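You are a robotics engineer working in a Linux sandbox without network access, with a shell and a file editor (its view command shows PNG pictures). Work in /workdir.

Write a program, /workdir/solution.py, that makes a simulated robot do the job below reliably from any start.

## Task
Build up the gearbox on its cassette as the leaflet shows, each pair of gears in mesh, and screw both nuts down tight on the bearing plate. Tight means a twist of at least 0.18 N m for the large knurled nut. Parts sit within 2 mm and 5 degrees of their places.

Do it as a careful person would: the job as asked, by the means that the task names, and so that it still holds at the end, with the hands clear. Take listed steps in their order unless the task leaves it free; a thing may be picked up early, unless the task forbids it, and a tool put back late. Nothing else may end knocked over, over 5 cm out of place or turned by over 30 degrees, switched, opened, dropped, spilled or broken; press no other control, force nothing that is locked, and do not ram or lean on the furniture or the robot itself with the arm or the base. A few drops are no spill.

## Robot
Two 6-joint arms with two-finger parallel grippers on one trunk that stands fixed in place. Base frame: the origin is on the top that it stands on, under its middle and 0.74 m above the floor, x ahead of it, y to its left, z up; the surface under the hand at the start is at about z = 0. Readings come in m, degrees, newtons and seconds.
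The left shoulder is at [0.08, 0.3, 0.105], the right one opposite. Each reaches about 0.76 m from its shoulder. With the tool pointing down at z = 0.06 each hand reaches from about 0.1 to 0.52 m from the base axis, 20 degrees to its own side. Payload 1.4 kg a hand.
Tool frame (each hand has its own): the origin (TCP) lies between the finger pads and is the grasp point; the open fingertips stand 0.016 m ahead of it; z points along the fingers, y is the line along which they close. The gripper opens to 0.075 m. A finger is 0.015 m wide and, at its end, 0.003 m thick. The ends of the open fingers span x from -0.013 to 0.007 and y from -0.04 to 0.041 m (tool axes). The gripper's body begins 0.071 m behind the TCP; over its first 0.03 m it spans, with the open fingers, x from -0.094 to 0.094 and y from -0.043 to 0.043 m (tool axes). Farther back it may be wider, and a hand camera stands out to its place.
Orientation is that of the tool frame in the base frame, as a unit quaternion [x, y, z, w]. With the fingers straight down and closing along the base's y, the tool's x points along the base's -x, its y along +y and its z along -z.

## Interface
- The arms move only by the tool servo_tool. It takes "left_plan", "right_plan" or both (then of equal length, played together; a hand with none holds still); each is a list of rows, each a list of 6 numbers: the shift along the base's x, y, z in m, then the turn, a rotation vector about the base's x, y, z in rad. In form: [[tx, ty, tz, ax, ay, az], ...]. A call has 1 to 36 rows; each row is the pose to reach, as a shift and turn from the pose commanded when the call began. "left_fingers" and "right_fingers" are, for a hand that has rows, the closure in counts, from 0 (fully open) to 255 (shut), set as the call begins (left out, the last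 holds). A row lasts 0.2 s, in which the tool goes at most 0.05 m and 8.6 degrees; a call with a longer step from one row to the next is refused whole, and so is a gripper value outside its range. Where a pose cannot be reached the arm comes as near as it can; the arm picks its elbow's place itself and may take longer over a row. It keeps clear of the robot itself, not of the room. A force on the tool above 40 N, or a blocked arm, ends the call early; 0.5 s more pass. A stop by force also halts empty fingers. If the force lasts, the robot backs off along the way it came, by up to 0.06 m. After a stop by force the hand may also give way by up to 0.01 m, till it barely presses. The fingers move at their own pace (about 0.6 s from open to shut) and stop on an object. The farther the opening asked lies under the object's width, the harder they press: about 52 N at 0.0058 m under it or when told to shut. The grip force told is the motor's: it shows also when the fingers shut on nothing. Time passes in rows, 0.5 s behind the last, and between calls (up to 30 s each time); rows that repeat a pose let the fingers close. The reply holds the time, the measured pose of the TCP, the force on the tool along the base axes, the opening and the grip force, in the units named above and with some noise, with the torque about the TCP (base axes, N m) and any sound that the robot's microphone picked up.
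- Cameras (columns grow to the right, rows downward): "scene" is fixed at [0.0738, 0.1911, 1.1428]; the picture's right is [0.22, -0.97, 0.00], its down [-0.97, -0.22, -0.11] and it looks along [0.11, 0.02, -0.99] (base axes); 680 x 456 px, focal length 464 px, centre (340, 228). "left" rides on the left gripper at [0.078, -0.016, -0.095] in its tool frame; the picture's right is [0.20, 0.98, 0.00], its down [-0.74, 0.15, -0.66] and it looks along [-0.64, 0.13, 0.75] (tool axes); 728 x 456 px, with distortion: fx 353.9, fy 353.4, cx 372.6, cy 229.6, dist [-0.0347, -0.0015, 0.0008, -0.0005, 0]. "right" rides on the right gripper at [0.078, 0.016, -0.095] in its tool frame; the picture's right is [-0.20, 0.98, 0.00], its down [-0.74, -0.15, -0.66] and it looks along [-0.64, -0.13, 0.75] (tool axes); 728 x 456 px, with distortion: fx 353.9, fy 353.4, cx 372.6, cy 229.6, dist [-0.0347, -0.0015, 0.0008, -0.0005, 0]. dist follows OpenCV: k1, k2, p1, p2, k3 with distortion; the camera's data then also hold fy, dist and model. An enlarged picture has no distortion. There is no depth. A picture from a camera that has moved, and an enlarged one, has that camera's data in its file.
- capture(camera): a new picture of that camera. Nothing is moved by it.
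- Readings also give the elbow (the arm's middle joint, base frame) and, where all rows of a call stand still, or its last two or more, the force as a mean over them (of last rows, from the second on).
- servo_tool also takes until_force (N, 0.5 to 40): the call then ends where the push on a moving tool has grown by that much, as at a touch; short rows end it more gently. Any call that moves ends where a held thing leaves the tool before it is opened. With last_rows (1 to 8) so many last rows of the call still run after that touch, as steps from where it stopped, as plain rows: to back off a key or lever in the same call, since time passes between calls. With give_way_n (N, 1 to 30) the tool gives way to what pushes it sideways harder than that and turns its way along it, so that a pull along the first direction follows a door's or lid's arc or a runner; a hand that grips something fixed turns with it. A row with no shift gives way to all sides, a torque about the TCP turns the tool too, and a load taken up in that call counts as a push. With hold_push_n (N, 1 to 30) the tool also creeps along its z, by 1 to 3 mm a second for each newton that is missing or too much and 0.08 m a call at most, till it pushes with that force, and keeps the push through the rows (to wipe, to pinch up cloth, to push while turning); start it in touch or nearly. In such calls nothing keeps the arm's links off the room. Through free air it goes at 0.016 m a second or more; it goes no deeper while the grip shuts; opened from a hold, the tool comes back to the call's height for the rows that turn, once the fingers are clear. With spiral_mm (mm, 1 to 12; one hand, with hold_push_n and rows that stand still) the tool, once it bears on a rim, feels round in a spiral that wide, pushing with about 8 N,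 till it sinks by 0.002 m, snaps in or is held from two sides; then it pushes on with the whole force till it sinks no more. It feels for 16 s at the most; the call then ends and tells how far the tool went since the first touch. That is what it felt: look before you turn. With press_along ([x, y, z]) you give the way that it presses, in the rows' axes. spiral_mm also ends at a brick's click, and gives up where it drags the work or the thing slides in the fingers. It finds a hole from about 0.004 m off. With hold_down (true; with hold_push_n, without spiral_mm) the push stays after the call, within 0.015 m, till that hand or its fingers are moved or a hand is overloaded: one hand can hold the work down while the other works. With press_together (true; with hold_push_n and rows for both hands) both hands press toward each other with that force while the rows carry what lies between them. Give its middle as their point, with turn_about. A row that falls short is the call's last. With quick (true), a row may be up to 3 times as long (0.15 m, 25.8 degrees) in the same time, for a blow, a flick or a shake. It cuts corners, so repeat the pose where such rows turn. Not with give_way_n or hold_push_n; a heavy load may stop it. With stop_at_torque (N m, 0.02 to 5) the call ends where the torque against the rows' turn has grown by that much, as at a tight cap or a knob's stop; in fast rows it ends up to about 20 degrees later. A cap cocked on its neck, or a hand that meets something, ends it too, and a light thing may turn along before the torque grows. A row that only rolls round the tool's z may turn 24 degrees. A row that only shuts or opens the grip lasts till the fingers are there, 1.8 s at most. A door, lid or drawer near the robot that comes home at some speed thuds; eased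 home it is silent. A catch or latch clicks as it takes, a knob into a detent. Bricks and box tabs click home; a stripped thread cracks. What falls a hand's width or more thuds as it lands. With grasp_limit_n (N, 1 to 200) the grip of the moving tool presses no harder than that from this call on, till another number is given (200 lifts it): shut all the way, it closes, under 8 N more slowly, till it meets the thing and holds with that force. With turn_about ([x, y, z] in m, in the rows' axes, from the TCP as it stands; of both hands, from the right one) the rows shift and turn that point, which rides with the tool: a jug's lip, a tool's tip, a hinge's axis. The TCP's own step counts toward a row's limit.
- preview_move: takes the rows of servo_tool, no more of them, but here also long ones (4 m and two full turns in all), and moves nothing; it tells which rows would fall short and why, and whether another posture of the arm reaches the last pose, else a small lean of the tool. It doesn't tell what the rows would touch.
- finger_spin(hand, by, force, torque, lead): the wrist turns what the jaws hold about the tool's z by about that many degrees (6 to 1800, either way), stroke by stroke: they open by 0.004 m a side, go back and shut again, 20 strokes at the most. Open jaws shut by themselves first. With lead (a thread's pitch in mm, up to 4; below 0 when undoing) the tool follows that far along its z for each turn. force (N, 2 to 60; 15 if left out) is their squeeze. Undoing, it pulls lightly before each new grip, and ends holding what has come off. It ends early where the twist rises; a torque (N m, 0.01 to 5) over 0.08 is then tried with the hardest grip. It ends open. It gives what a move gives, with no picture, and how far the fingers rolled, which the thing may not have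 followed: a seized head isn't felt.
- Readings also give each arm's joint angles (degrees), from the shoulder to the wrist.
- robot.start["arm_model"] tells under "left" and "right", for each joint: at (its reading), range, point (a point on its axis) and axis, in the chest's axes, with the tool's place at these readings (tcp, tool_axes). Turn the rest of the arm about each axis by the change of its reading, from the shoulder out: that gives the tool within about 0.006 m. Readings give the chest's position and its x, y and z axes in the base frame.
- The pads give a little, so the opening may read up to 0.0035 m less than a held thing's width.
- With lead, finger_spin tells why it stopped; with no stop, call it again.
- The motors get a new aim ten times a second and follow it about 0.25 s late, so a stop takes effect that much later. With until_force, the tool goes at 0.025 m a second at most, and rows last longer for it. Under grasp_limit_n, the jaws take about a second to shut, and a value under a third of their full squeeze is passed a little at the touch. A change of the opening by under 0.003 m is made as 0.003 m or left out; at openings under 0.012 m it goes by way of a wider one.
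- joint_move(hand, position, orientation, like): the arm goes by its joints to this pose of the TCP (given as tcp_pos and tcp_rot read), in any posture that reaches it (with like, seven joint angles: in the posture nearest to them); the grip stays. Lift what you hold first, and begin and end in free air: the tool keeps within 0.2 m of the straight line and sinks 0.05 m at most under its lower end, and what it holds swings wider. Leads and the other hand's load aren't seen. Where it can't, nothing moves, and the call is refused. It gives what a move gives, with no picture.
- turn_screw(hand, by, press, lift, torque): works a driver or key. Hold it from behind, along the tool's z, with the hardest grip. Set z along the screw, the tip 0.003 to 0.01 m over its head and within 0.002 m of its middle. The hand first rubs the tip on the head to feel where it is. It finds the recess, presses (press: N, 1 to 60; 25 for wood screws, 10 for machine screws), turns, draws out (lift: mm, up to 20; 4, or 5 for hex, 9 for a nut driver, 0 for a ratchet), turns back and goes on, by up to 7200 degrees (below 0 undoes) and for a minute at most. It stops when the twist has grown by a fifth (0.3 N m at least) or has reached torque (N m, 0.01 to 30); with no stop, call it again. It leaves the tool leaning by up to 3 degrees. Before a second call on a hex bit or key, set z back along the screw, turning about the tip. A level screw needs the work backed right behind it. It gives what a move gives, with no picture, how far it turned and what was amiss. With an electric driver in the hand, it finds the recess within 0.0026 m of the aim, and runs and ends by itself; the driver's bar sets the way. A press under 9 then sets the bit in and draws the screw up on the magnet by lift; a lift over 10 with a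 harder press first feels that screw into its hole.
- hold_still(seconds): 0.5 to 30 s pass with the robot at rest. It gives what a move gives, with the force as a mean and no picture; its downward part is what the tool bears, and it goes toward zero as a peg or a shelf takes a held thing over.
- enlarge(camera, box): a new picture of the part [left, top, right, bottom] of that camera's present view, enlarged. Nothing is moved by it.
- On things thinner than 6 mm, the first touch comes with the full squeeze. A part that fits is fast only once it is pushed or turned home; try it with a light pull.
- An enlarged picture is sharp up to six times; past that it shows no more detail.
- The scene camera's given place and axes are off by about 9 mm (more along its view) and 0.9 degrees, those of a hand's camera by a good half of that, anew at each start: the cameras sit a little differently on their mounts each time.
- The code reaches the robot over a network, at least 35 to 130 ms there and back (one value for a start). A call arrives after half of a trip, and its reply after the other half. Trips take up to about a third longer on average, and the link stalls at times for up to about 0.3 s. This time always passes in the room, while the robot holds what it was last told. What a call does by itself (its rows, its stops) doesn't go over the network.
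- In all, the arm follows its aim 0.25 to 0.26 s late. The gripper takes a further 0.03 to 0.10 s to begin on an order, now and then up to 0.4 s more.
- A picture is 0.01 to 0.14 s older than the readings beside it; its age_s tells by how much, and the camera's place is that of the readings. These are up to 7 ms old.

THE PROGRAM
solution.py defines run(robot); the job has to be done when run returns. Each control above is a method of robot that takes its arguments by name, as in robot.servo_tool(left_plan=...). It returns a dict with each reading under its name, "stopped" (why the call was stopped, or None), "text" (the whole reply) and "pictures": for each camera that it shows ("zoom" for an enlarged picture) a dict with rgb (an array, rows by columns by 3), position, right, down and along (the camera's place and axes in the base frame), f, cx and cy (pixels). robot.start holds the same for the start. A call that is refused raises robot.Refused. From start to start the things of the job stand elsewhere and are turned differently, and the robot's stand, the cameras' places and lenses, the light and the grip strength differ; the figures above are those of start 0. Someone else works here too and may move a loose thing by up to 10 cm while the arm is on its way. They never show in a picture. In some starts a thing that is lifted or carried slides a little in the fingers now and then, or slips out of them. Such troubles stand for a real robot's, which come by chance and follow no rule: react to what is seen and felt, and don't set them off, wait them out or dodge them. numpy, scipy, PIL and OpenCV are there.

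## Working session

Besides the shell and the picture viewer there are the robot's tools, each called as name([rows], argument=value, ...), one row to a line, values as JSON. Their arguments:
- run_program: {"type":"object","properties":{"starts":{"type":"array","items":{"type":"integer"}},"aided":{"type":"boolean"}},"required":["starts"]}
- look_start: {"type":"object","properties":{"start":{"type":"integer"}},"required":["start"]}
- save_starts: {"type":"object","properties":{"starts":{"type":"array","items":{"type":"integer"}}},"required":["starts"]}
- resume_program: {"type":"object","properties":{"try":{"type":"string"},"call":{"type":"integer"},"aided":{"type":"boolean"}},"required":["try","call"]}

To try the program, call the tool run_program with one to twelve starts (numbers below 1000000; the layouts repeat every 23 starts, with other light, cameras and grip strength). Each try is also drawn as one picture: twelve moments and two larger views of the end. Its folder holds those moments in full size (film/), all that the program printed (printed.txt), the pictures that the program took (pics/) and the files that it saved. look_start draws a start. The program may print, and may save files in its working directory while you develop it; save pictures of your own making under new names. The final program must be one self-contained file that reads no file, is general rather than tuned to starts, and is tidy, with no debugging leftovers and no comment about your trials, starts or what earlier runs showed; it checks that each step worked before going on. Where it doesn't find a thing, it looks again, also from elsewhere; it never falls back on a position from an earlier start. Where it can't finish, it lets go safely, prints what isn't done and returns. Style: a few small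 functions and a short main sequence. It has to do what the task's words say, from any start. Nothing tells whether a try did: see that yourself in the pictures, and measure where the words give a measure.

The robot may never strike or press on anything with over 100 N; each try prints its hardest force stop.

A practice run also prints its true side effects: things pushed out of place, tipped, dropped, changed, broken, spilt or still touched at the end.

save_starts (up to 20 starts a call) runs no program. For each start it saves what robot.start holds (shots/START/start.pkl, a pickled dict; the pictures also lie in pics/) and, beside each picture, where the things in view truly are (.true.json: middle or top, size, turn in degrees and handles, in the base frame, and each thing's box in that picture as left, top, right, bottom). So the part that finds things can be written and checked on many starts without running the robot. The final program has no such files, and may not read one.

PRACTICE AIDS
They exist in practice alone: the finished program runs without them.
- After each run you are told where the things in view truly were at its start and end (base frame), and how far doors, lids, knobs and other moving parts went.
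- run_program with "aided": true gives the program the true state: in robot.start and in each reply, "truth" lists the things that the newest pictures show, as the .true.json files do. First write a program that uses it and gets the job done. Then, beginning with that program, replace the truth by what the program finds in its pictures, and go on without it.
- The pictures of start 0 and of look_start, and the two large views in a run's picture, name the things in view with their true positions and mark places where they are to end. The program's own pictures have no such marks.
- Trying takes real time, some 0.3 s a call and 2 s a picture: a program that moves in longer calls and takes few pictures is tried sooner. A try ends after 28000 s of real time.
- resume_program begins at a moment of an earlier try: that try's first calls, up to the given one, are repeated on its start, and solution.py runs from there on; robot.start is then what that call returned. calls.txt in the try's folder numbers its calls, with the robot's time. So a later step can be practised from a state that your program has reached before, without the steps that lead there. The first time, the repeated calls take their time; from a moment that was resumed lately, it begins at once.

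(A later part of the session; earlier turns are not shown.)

```bash
cd /workdir; ls src dev runs | head -100; wc -l src/*
```

```text
dev:
Ts.pkl
Ts2.pkl
base0.py
bundle.py
c1.py
cal7.pkl
m1.py
m10.py
m11.py
m12.py
m13.py
m2.py
m3.py
m4.py
m4b.py
m5.py
m6.py
m7.py
m8.py
m9.py
p1.py
p2.py
p3.py
r1.py
s1.py
s2.py
s3.py
t1.py
t2.py
t3.py
t4.py
t5.py
truths.pkl
vis0.py
vis1.py

runs:
002_start1
004_start0
005_start17
006_start7
007_start38
008_start7
009_start7
010_start38
011_start16
011_start21
011_start4
012_start7
013_start7
014_start7
015_start7
016_start7
017_start7
018_start7
019_start7
020_start7
021_start7
022_start7
023_start11
023_start30
023_start7
024_start11
024_start7
025_start11
025_start30
025_start7
026_start16
026_start7

src:
a_geom.py
b_vision.py
c_parts.py
d_arm.py
e_plan.py
f_bench.py
t_1.py
t_2.py
t_3.py
t_4.py
t_5.py
t_6.py
t_common.py
x_dev.py
   97 src/a_geom.py
  202 src/b_vision.py
   67 src/c_parts.py
  142 src/d_arm.py
  126 src/e_plan.py
  174 src/f_bench.py
   21 src/t_1.py
   26 src/t_2.py
   36 src/t_3.py
   28 src/t_4.py
   16 src/t_5.py
   11 src/t_6.py
   50 src/t_common.py
   26 src/x_dev.py
 1022 total
```

```bash
cd /workdir; cat src/a_geom.py src/b_vision.py
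```

```text
import cv2
import numpy as np
from numpy.linalg import inv, norm
from scipy.optimize import least_squares
from scipy.spatial.transform import Rotation

MM, DEG = 1e-3, np.pi / 180


# ---------------------------------------------------------------- poses

def rot(v):
    return cv2.Rodrigues(np.array(v, float))[0]


def rotvec(R):
    return Rotation.from_matrix(R).as_rotvec()


def pose(R=np.eye(3), p=(0, 0, 0)):
    T = np.eye(4)
    T[:3, :3], T[:3, 3] = R, p
    return T


def flat(x, y, z=0, yaw=0):
    return pose(rot([0, 0, yaw]), (x, y, z))


def apply(T, P):
    return P @ T[:3, :3].T + T[:3, 3]


def delta(A, B):
    """Shift and turn that lead from pose B to pose A."""
    return np.r_[A[:3, 3] - B[:3, 3], rotvec(A[:3, :3] @ B[:3, :3].T)]


def nudge(T, d):
    return pose(rot(d[3:]) @ T[:3, :3], T[:3, 3] + d[:3])


def raised(T, h):
    return flat(0, 0, h) @ T


def yaw_of(T):
    return np.arctan2(T[1, 0], T[0, 0])


def line(A, B, step=.02, turn=.1):
    d = delta(B, A)
    n = int(np.ceil(max(norm(d[:3]) / step, norm(d[3:]) / turn, 1)))
    return [nudge(A, d * i / n) for i in range(1, n + 1)]


# ---------------------------------------------------------------- kinematics
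# Joints: base yaw, shoulder, elbow, wrist pitch, wrist tilt, roll.

UPPER, FORE, WRIST, CRANK = .264, .2522, .074, 13.75 * DEG
TCP = np.array([.044, 0, .1663])
LOW = np.array([-140, -88, 28, -88, -88, -118]) * DEG
HIGH = np.array([140, 118, 175, 88, 88, 118]) * DEG


def forward(side, q):
    elbow, pitch = q[1] + q[2] - CRANK, q[1] + q[2] + q[3]
    r = .02 + UPPER * np.sin(q[1]) + FORE * np.sin(elbow) + WRIST * np.sin(pitch)
    z = .105 + UPPER * np.cos(q[1]) + FORE * np.cos(elbow) + WRIST * np.cos(pitch)
    R = rot([0, 0, q[0]]) @ rot([0, pitch, 0]) @ rot([q[4], 0, 0]) @ rot([0, 0, q[5]])
    return pose(R, R @ TCP + [.06 + r * np.cos(q[0]), .3 * side + r * np.sin(q[0]), z])


def inverse(side, T):
    """Joint angles for a tool pose; out of reach they break the elbow's limit."""
    w = T[:3, 3] - T[:3, :3] @ TCP - [.06, .3 * side, .105]
    yaw = np.arctan2(w[1], w[0])
    M = rot([0, 0, -yaw]) @ T[:3, :3]
    pitch = np.arctan2(M[0, 2], M[2, 2]) % (2 * np.pi)
    r, z = np.hypot(w[0], w[1]) - .02 - WRIST * np.sin(pitch), w[2] - WRIST * np.cos(pitch)
    bend = np.arccos(np.clip((r * r + z * z - UPPER ** 2 - FORE ** 2) / (2 * UPPER * FORE), -1, 1))
    shoulder = np.arctan2(r, z) - np.arctan2(FORE * np.sin(bend), UPPER + FORE * np.cos(bend))
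    return np.array([yaw, shoulder, bend + CRANK, pitch - shoulder - bend - CRANK,
                     -np.arcsin(M[1, 2]), np.arctan2(M[1, 0], M[1, 1])])


def slack(q):
    """The angle that is left to the nearest joint limit."""
    return min((q - LOW).min(), (HIGH - q).min())


def weight_torques(q):
    """Rough torque of the arm's own weight on each joint, N m."""
    pitch = q[1] + q[2] + q[3]
    hand = .05 * np.cos(q[4]) * np.sin(pitch) + WRIST * np.sin(pitch)
    fore = 13 * hand + 22 * FORE * np.sin(q[1] + q[2] - CRANK)
    return np.array([0, fore + 34 * UPPER * np.sin(q[1]), fore, 13 * hand, .65 * np.cos(pitch) * -np.sin(q[4]), 0])
from a_geom import *


# ---------------------------------------------------------------- shapes

def outline(x0, x1, y0, y1, z):
    return [(x0, y0, z), (x1, y0, z), (x1, y1, z), (x0, y1, z), (x0, y0, z)]


class Shape:
    """A thing's solid and its visible edges, given in mm.

    rods: upright cylinders (x, y, r, z0, z1); cores: the same, without a sharp outline;
    boxes: (x0, x1, y0, y1, z0, z1); rings: level circles (x, y, r, z); paths: polylines.
    """

    def __init__(self, rods=(), cores=(), boxes=(), rings=(), paths=(), step=1.2):
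        self.rods = np.reshape(rods, (-1, 5)) * MM
        self.round = np.reshape([*rods, *cores], (-1, 5)) * MM
        self.boxes = np.reshape(boxes, (-1, 6)) * MM
        points, tangents = [np.zeros((0, 3))], [np.zeros((0, 3))]
        for x, y, r, z in rings:
            a = np.linspace(0, 2 * np.pi, int(2 * np.pi * r / step) + 8, endpoint=False)
            points.append(np.c_[x + r * np.cos(a), y + r * np.sin(a), z + 0 * a])
            tangents.append(np.c_[-np.sin(a), np.cos(a), 0 * a])
        for path in paths:
            for p, d in zip(path, np.diff(path, axis=0)):
                t = np.linspace(.04, .96, int(norm(d) / step / 1.5) + 2)[:, None]
                points.append(p + t * d)
                tangents.append(0 * t + d / norm(d))
        self.points, self.tangents = np.vstack(points) * MM, np.vstack(tangents)

    def edges(self, eye):
        """Edge points and their directions, with the rods' outlines as seen from eye."""
        points, tangents = [self.points], [self.tangents]
        for x, y, r, z0, z1 in self.rods:
            toward = np.arctan2(eye[1] - y, eye[0] - x)
            spread = np.arccos(min(1, r / np.hypot(eye[0] - x, eye[1] - y)))
            z = np.arange(z0 + MM, z1 - MM / 2, 2 * MM)
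            for a in (toward - spread, toward + spread):
                points.append(np.c_[x + r * np.cos(a) + 0 * z, y + r * np.sin(a) + 0 * z, z])
                tangents.append(np.tile([0, 0, 1.], (len(z), 1)))
        return np.vstack(points), np.vstack(tangents)

    def hides(self, P, eye, grow=-.3 * MM):
        """Which of the points P the solid hides from eye."""
        d, hidden = eye - P + 1e-9, np.zeros(len(P), bool)
        for x, y, r, z0, z1 in self.round:
            o = P[:, :2] - [x, y]
            a, b = (d[:, :2] ** 2).sum(1), (o * d[:, :2]).sum(1)
            root = np.sqrt(np.maximum(b * b - a * ((o * o).sum(1) - (r + grow) ** 2), 0))
            t = np.sort([(z0 - grow - P[:, 2]) / d[:, 2], (z1 + grow - P[:, 2]) / d[:, 2]], 0)
            hidden |= np.maximum((-b - root) / a, t[0]).clip(0) < np.minimum((root - b) / a, t[1]).clip(None, 1)
        for box in self.boxes:
            t = np.sort([(box[::2] - grow - P) / d, (box[1::2] + grow - P) / d], 0)
            hidden |= t[0].max(1).clip(0) < t[1].min(1).clip(None, 1)
        return hidden

    def distance(self, P):
        """Distance of each point from the solid, zero inside."""
        near = np.full(len(P), np.inf)
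        for x, y, r, z0, z1 in self.round:
            side = np.hypot(P[:, 0] - x, P[:, 1] - y) - r
            near = np.minimum(near, np.hypot(side.clip(0), np.maximum(z0 - P[:, 2], P[:, 2] - z1).clip(0)))
        for box in self.boxes:
            near = np.minimum(near, norm(np.maximum(box[::2] - P, P - box[1::2]).clip(0), axis=1))
        return near

    def hull(self):
        """Points spread over the solid's surface."""
        a = np.arange(12) * np.pi / 6
        points = [np.c_[x + r * np.cos(a), y + r * np.sin(a), z + 0 * a]
                  for x, y, r, z0, z1 in self.round for z in np.linspace(z0, z1, int((z1 - z0) / .02) + 2)]
        for box in self.boxes:
            axes = [np.linspace(lo, hi, int((hi - lo) / .015) + 2) for lo, hi in box.reshape(3, 2)]
            points.append(np.stack(np.meshgrid(*axes), -1).reshape(-1, 3))
        return np.vstack(points)


FINGER = np.array([(-18, 0, 0), (-6, 0, 16), (5, 0, 16), (5, 2.9, 16), (5.3, 7.6, -11.2), (5.2, 15.6, -30)])
FINGER_BACK = np.array([(-80, 0, -60), (5, 0, -60), (5, 28, -60), (-80, 10, -60)])
PALM = np.array([(x, y, z) for x in (-94, 6) for y in (-48, 48) for z in (-53, -90)])


def both_fingers(points, width):
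    return [(points + [0, width / MM / 2, 0]) * [1, side, 1] for side in (1, -1)]


# ---------------------------------------------------------------- pictures

class Picture:
    """An undistorted picture, the camera's pose, and the things that stand in the view."""

    def __init__(self, data):
        self.rgb, self.f, self.centre = data['rgb'], data['f'], np.array([data['cx'], data['cy']])
        self.pose = pose(np.c_[data['right'], data['down'], data['along']], data['position'])
        self.soft = cv2.GaussianBlur(np.sqrt(self.rgb.astype(np.float32) + 10), (0, 0), 1)
        self.free = np.pad(np.ones(np.subtract(self.rgb.shape[:2], 8), np.uint8), 4)
        self.screens, self.known_slopes = [], {}

    def pixels(self, P):
        X = apply(inv(self.pose), P)
        return self.f * X[..., :2] / X[..., 2:].clip(.005) + self.centre

    def on_plane(self, u, z):
        """The points at height z that the pixels u show."""
        rays = np.c_[(u - self.centre) / self.f, np.ones(len(u))] @ self.pose[:3, :3].T
        return self.pose[:3, 3] + rays * (z - self.pose[2, 3]) / rays[:, 2:].clip(None, -.01)

    def slopes(self, blur):
        if blur not in self.known_slopes:
            soft = cv2.GaussianBlur(self.soft, (0, 0), blur)
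            self.known_slopes[blur] = [cv2.Sobel(soft, -1, *axis) / 8 for axis in ((1, 0), (0, 1))]
        return self.known_slopes[blur]

    def blank(self, P, rim=7):
        """Leave out the part of the picture that the convex hull of P covers."""
        P = P[apply(inv(self.pose), P)[:, 2] > .01]
        if len(P):
            hull = cv2.convexHull(self.pixels(P).astype(np.int32))
            cv2.fillConvexPoly(self.free, hull, 0)
            cv2.polylines(self.free, [hull], True, 0, rim)

    def sees(self, P):
        seen = sample(self.free, self.pixels(P)[None])[0] > 0
        for shape, W in self.screens:
            seen &= ~shape.hides(apply(inv(W), P), (inv(W) @ self.pose)[:3, 3], .5 * MM)
        return seen

    def edges(self, shape, W):
        """A shape's visible edge points at pose W, their pixels and their normals there."""
        eye = (inv(W) @ self.pose)[:3, 3]
        P, D = shape.edges(eye)
        keep = ~shape.hides(P, eye) & self.sees(apply(W, P))
        P, D = apply(W, P[keep]), D[keep] @ W[:3, :3].T
        u = self.pixels(P)
        t = self.pixels(P + 1e-4 * D) - u
        return P, u, t[:, ::-1] * [-1, 1] / (norm(t, axis=1)[:, None] + 1e-12)

    def match(self, u, normal, blur):
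        """For each pixel, the way along its normal to the likeliest edge, and how likely that is."""
        reach = int(2.5 * blur) + 3
        k = np.arange(-reach, reach + 1)
        U, along = u[:, None] + k[:, None] * normal[:, None], 1.5 * normal[:, None, ::-1] * [1, -1]
        colour = sum(sample(self.soft, U + i * along) for i in (-1, 0, 1)) / 3
        g = norm(colour[:, 2:] - colour[:, :-2], axis=2)
        a, b, c = g[:, :-2], g[:, 1:-1], g[:, 2:]
        way = k[2:-2] + ((a - c) / (2 * (a - 2 * b + c) - 1e-9)).clip(-.5, .5)
        weight = ((b >= a) & (b > c)) * b * b / (b * b + .25) * np.exp(-way ** 2 / (2 * blur ** 2))
        best = np.arange(len(u)), weight.argmax(1)
        return way[best], weight[best]


def sample(image, u):
    u = u.astype(np.float32)
    return cv2.remap(image, u[..., 0], u[..., 1], cv2.INTER_LINEAR)


def fit(pictures, shape, guess, spread, blurs=(10, 7, 5, 3.5, 2.5, 1.7, 1.2, 1.2), start=None):
    """Move a shape till its edges lie on those in the pictures.

    spread tells how far off guess may be (6 figures, or a covariance). Gives the pose,
    the information that the pictures hold on it, and the share of edges that were found.
    """
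    prior = inv(spread if np.ndim(spread) == 2 else np.diag(np.square(spread)))
    W = guess if start is None else start
    for blur in np.repeat(blurs, 2):
        info, pull, weights = np.zeros((6, 6)), np.zeros(6), []
        for picture in pictures:
            P, u, normal = picture.edges(shape, W)
            if len(P) < 10:
                continue
            way, weight = picture.match(u, normal, blur)
            X = apply(inv(picture.pose), P)
            G = np.c_[normal, -(normal * X[:, :2]).sum(1) / X[:, 2]] * picture.f / X[:, 2:] @ picture.pose[:3, :3].T
            J = np.c_[G, np.cross(P - W[:3, 3], G)]
            info += J.T * weight @ J / (10 * blur ** 2)
            pull += J.T * weight @ way / (10 * blur ** 2)
            weights += list(weight)
        W = nudge(W, np.linalg.solve(info + prior, pull - prior @ delta(W, guess)))
    return W, info, sum(weights) / (len(weights) + 10)


def slide(picture, shape, W, moves, step=.001):
    """The pose that best lines the shape up with the picture's edges, among W shifted by each of moves."""
    P, _, normal = picture.edges(shape, W)
    if len(P) < 10:
        return W
    keep = slice(None, None, len(P) // 120 + 1)
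    P, normal = P[keep], normal[keep]
    blur = max(1, .7 * step * picture.f / norm(P.mean(0) - picture.pose[:3, 3]))
    U = picture.pixels(P + moves[:, None])
    gx, gy = (sample(image, U) for image in picture.slopes(round(blur)))
    across = norm(gx * normal[:, :1] + gy * normal[:, 1:], axis=2)
    along = norm(gx * normal[:, 1:] - gy * normal[:, :1], axis=2)
    return flat(*moves[((across - along) / (across + along + .4 / blur)).mean(1).argmax()]) @ W


def lattice(reach, step):
    """Shifts on a grid; reach gives its half size along x, y and z."""
    axes = [np.arange(-r, r + step / 2, step) for r in reach]
    return np.stack(np.meshgrid(*axes), -1).reshape(-1, 3)
```

```bash
cd /workdir; cat src/c_parts.py src/d_arm.py
```

```text
from b_vision import *


# ---------------------------------------------------------------- the things of the job (mm)
# The cassette's frame lies on the table between the seats, with x toward the green post.

SEAT = {'input': -23, 'output': 23}
POSTS, POST_TOP, STUD_TOP = (-66, 74), 107, 126.5
BASE_TOP, SEAT_FLOOR, BAR_TOP, SHAFT_FOOT, SHAFT_TOP = 9, 18, 23.5, 8.7, 118

CASSETTE = Shape(
    rods=[rod for x in POSTS for rod in ((x, 0, 8.9, BAR_TOP, POST_TOP), (x, 0, 3.85, POST_TOP, 125))],
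    boxes=[(-92, 100, -50, 50, 2.4, BASE_TOP), (-79, 87, -26, 26, BASE_TOP, BAR_TOP)],
    rings=[(x, 0, r, z) for x in POSTS for r, z in ((8.9, BAR_TOP), (8.9, POST_TOP), (2.9, STUD_TOP))]
    + [(x, 0, 17.2, BAR_TOP) for x in SEAT.values()] + [(x, y, 7.2, 9.5) for x in (-80, 88) for y in (-39, 39)],
    paths=[outline(-92, 100, -50, 50, 2.4), outline(-80.3, 88.3, -27.2, 27.2, BASE_TOP),
           outline(-79, 87, -26, 26, BAR_TOP)],
    step=1.6)
BEARING = Shape(rods=[(0, 0, 16, 0, 9.6)], step=.7,
                rings=[(0, 0, 15.9, 9.5), (0, 0, 13.27, 10), (0, 0, 8.5, 10), (0, 0, 5.9, 10)])
INPUT_SHAFT = Shape(
    rods=[(0, 0, 5.9, 1.5, 19), (0, 0, 11.1, 31, 40.5), (0, 0, 7.4, 40.5, 96.3), (0, 0, 5.9, 96.3, 107.5)],
    cores=[(0, 0, 15, 19, 29)],
    rings=[(0, 0, 5.9, 1.5), (0, 0, 11.1, 31), (0, 0, 11.1, 40.5), (0, 0, 7.4, 40.5), (0, 0, 7.4, 96.3), (0, 0, 5.9, 97.8), (0, 0, 4.4, 109)])
OUTPUT_SHAFT = Shape(
    rods=[(0, 0, 10.7, 19, 22), (0, 0, 8.4, 22, 96.4), (0, 0, 5.9, 96.4, 107.5)], cores=[(0, 0, 5.9, 0, 19)],
    rings=[(0, 0, 10.7, 19), (0, 0, 10.7, 22), (0, 0, 8.4, 22), (0, 0, 8.4, 96.4), (0, 0, 5.9, 97.8), (0, 0, 4.4, 109)])
PLATE = Shape(
    boxes=[(-80, 88, -20, 20, 0, 12)],
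    rings=[(x, 0, r, 12) for x in SEAT.values() for r in (6.1, 9.4)] + [(x, 0, 4.3, 12) for x in POSTS],
    paths=[outline(-80, 88, -20, 20, 12)] + [[(x, -20, 12), (x, 20, 12)] for x in (44, 56)])
NUT = Shape(rods=[(0, 0, 11.7, 2, 15)], cores=[(0, 0, 13, 0, 2)], step=.7,
            rings=[(0, 0, 11.7, 15), (0, 0, 4.5, 15), (0, 0, 13, 0)])
STAND = Shape(cores=[(60, 300, 78, 0, 135), (60, -300, 78, 0, 135), (0, 0, 42, 0, 1200)],
              boxes=[(-50, 25, -340, 340, 0, 60), (-2000, 2000, -2000, 2000, -500, 0)])  # the robot's stand and the table
BLOCK = Shape(boxes=[(-52, 52, -22, 22, 0, 24)], paths=[outline(-52, 52, -22, 22, z) for z in (0, 24)])
LEAFLET, LEAFLET_PLACE = Shape(boxes=[(-215, 215, 0, 6, 0, 330)]), pose(rot([-.62, 0, 0]), (0, .2225, 0))


def gear_shape(teeth, hub, bore):
    return Shape(rods=[(0, 0, hub, 9, 18.6)], cores=[(0, 0, teeth + 2, 0, 9)], step=.7,
                 rings=[(0, 0, teeth - 2.5, 9), (0, 0, hub, 18.5), (0, 0, bore, 19)])


class Part:
    """A part: its shape, where the fingers take it, and its place on the cassette."""

    def __init__(self, name, shape, width, tip, x, z, entry):
        self.name, self.shape, self.width, self.tip = name, shape, width * MM, tip * MM
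        self.place = flat(x * MM, 0, z * MM)
        self.entry = (entry - z) * MM  # height above its place at which it first meets the assembly
        self.short = max(0, BAR_TOP + .5 - z - tip) * MM  # the fingertips stop it this far above its place
        self.pose = None


def parts_in_order():
    parts = [Part('bearing', BEARING, 32, 3.5, x, SEAT_FLOOR, BAR_TOP) for x in SEAT.values()]
    parts += [Part('input shaft', INPUT_SHAFT, 15, 76, SEAT['input'], SHAFT_FOOT, 28),
              Part('output shaft', OUTPUT_SHAFT, 17, 76, SEAT['output'], SHAFT_FOOT, 28)]
    for colour, pinion, z in (('white', 13, 30.5), ('yellow', 17, 49.5), ('red', 21, 68.5), ('blue', 24, 87.5)):
        parts.append(Part(colour + ' output gear', gear_shape(46 - pinion, 14.2, 8.95), 28.4, 11,
                          SEAT['output'], z, SHAFT_TOP))
        if colour != 'white':
            parts.append(Part(colour + ' input gear', gear_shape(pinion, 12.65, 7.95), 25.3, 11,
                              SEAT['input'], z, SHAFT_TOP))
    parts.append(Part('plate', PLATE, 40, 2.5, 0, POST_TOP, STUD_TOP))
    return parts + [Part('nut', NUT, 23.4, 4, x, POST_TOP + 12, STUD_TOP) for x in POSTS]
from c_parts import *


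# ---------------------------------------------------------------- the arm

FINGER_BALLS = [(3.5, 14.5, 1.5), (-4.5, 14.5, 1.5), (3, 7, 2.2), (-11, 7, 2), (2, -2, 3), (-18, -2, 2.5), (1, -11, 4),
                (-12, -11, 4), (-26, -11, 3), (-1, -20, 6), (-17, -20, 5), (-34, -20, 3), (-3, -30, 8), (-22, -30, 7),
                (-43, -30, 4), (-5, -40, 10), (-28, -40, 9), (-54, -40, 5), (-6, -55, 13), (-30, -55, 13),
                (-55, -57, 12), (-80, -59, 11)]
HAND_BALLS = ([(x, y, -68, 10) for x in np.linspace(-84, -4, 7) for y in np.linspace(-33, 33, 6)]
              + [(-44, 0, z, 36) for z in (-105, -135, -165)] + [(x, 0, -105, 16) for x in (10, 40)])
TIPS, HAND = 8, 2 * len(FINGER_BALLS)  # where the fingertips and the fingers end in Arm.balls
DRAG = np.array([.16, .42, .24, .24, .26, .24]) * DEG  # how far friction holds each joint behind its command


class Setback(Exception):
    """A step did not work; it may be tried again."""


class Arm:
    """One arm. Poses are true poses of the fingers, by the arm's calibration."""

    SPREAD = np.r_[[.04] * 6, [.008] * 6, .002, .002, .002, .006, .006, .006, .008, .008, .004, .015, .015, .01]

    def __init__(self, robot, name):
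        self.robot, self.name, self.side = robot, name, 1 if name == 'left' else -1
        self.errors = np.zeros(24)  # joint offsets, joint sag, the hand's pose, the stand's pose
        self.sightings = []  # of the cassette: posture, its pose in the camera's frame, weights
        self.load = None  # the held part and its pose in the tool frame
        self.read(robot.start)
        self.aim, self.goal, self.lead, self.trim = self.reading, self.q, np.zeros(6), np.zeros(6)
        self.given_mount = self.mount = inv(self.reading) @ Picture(robot.start['pictures'][name]).pose

    def read(self, reply):
        turn = Rotation.from_quat(reply[self.name + '_tcp_rot']).as_matrix()
        self.reading = pose(turn, reply[self.name + '_tcp_pos'])
        self.q = inverse(self.side, self.reading)
        self.width, self.force = reply[self.name + '_grip_width'], np.array(reply[self.name + '_ft_force'])
        self.reply = reply
        return reply

    def tool(self, q=None, errors=None):
        q, e = self.q if q is None else q, self.errors if errors is None else errors
        bent = q + e[:6] + e[6:12] * weight_torques(q)
        return nudge(np.eye(4), e[18:]) @ forward(self.side, bent) @ nudge(np.eye(4), e[12:18])

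    def joints(self, T):
        e = self.errors
        bent = inverse(self.side, inv(nudge(np.eye(4), e[18:])) @ T @ inv(nudge(np.eye(4), e[12:18])))
        q = bent - e[:6]
        for _ in range(2):
            q = bent - e[:6] - e[6:12] * weight_torques(q)
        return q

    def play(self, postures, opening=None, **options):
        """Run through joint postures, each joint led by its friction; gives the reason for a stop, or None."""
        if opening is not None:
            options[self.name + '_fingers'] = int(np.clip(255 * (1 - opening / .075), 0, 255))
        poses = []
        for q in postures:
            moving = abs(q - self.goal) > .06 * DEG
            self.lead = np.where(moving, np.sign(q - self.goal) * DRAG, self.lead)
            self.goal = np.where(moving, q, self.goal)
            poses.append(forward(self.side, q + self.lead + self.trim))
        for i in range(0, len(poses), 36):
            rows = [delta(T, self.aim).tolist() for T in poses[i:i + 36]]
            reply = self.read(self.robot.servo_tool(**{self.name + '_plan': rows}, **options))
            self.aim = poses[i:i + 36][-1]
            trace(self, options)  # DEV
            if 'out of reach' in reply['text']:
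                self.relax()
                raise Setback('the %s arm could not reach' % self.name)
            if reply['stopped'] or 'hold_push_n' in options:
                self.relax()
                return reply['stopped']

    def relax(self):
        """Command the pose that the hand has got to."""
        self.aim, self.goal, self.lead, self.trim = self.reading, self.q, np.zeros(6), np.zeros(6)
        self.read(self.robot.joint_move(hand=self.name, position=self.aim[:3, 3].tolist(),
                                        orientation=Rotation.from_matrix(self.aim[:3, :3]).as_quat().tolist(),
                                        like=list(self.reply[self.name + '_joint angles'])))
        trace(self, 'relax')  # DEV

    def follow(self, poses, opening=None, **options):
        return self.play([self.joints(T) for T in poses], opening, **options)

    def go(self, T, step=.012, **options):
        return self.follow(line(self.tool(self.goal), T, step), **options)

    def wait(self, rows=2, opening=None):
        return self.play([self.goal] * rows, opening)

    def settle(self, T, heights=(.008, .004)):
        """Come down to T in small steps, trimming the command by what each step misses."""
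        for h in (*heights, 0, 0, 0):
            X = raised(T, h)
            if self.follow(line(self.tool(self.goal), X, .006) + [X]):
                raise Setback('the %s hand met something' % self.name)
            miss = delta(self.tool(), X)
            log('   miss', mmdeg(miss))  # DEV
            if h == 0 and norm(miss[:2]) < .0009 and abs(miss[2]) < .0012:
                break
            self.trim = (self.trim + .8 * (self.goal - self.q)).clip(-DEG, DEG)
        return miss

    def look(self, at=None, size=0, screens=()):
        """A picture from the hand's camera: all of its view, or a field of that size round a point."""
        box, T = [0, 0, 728, 456], self.tool()
        if at is not None:
            X = apply(inv(T @ self.mount), at)
            half = np.clip(177 * size / X[2], 38, 228) * np.array([1.596, 1])
            middle = np.clip(354 * X[:2] / X[2] + [372.6, 229.6], half, [728, 456] - half)
            box = [int(v) for v in (*(middle - half), *(middle + half))]
        picture = Picture(self.robot.enlarge(camera=self.name, box=box)['pictures']['zoom'])
        picture.pose, picture.screens = T @ self.mount, list(screens)
        for finger in both_fingers(np.vstack([FINGER, FINGER_BACK]), self.width):
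            for piece in (finger[:5], finger[[0, 4, 5, 6, 7, 8, 9]], PALM):
                picture.blank(apply(T, piece * MM))
        return picture

    def find_mount(self):
        """Measure how the camera sits on the hand, from the outline of the fingers."""
        picture = Picture(self.robot.enlarge(camera=self.name, box=[0, 0, 728, 456])['pictures']['zoom'])
        picture.pose, fingers = self.given_mount, Shape(paths=both_fingers(FINGER, self.width), step=.4)
        moves = lattice((.016, .016, .008), .001) * [1, 1, 2] @ picture.pose[:3, :3].T
        W = slide(picture, fingers, np.eye(4), moves)
        W, _, score = fit([picture], fingers, W, [.01] * 3 + [.008] * 3, (3, 2, 1.5, 1, 1))
        log('mount', self.name, round(score, 2), mmdeg(delta(W, np.eye(4)))); show('mount', picture, (fingers, W))  # DEV
        self.mount = inv(W) @ self.given_mount if score > .5 else self.given_mount

    def balls(self, q, opening):
        """Fingertips, fingers, hand and arm as balls (x, y, z, r), in that order."""
        T = self.tool(q)
        wrist = T @ pose(rot([0, 0, -q[5]]) @ rot([-q[4], 0, 0]), -TCP)
        fingers = [(x, side * (opening / MM / 2 + r), z, r) for x, z, r in FINGER_BALLS for side in (1, -1)]
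        hand = np.array(fingers + HAND_BALLS + [(78, -16 * self.side, -103, 24)]) * MM
        motor = np.array([(-40, 0, 0, 40), (-72, 0, 0, 42), (0, 0, -74, 45)]) * MM
        elbow = apply(flat(.06, .3 * self.side, .105, q[0]), UPPER * np.array([np.sin(q[1]), 0, np.cos(q[1])]))
        links = np.linspace(apply(wrist, motor[2, :3]), elbow, 5)[1:]
        return np.c_[np.vstack([apply(T, hand[:, :3]), apply(wrist, motor[:, :3]), links]),
                     np.r_[hand[:, 3], motor[:, 3], [.05] * 4]]
```

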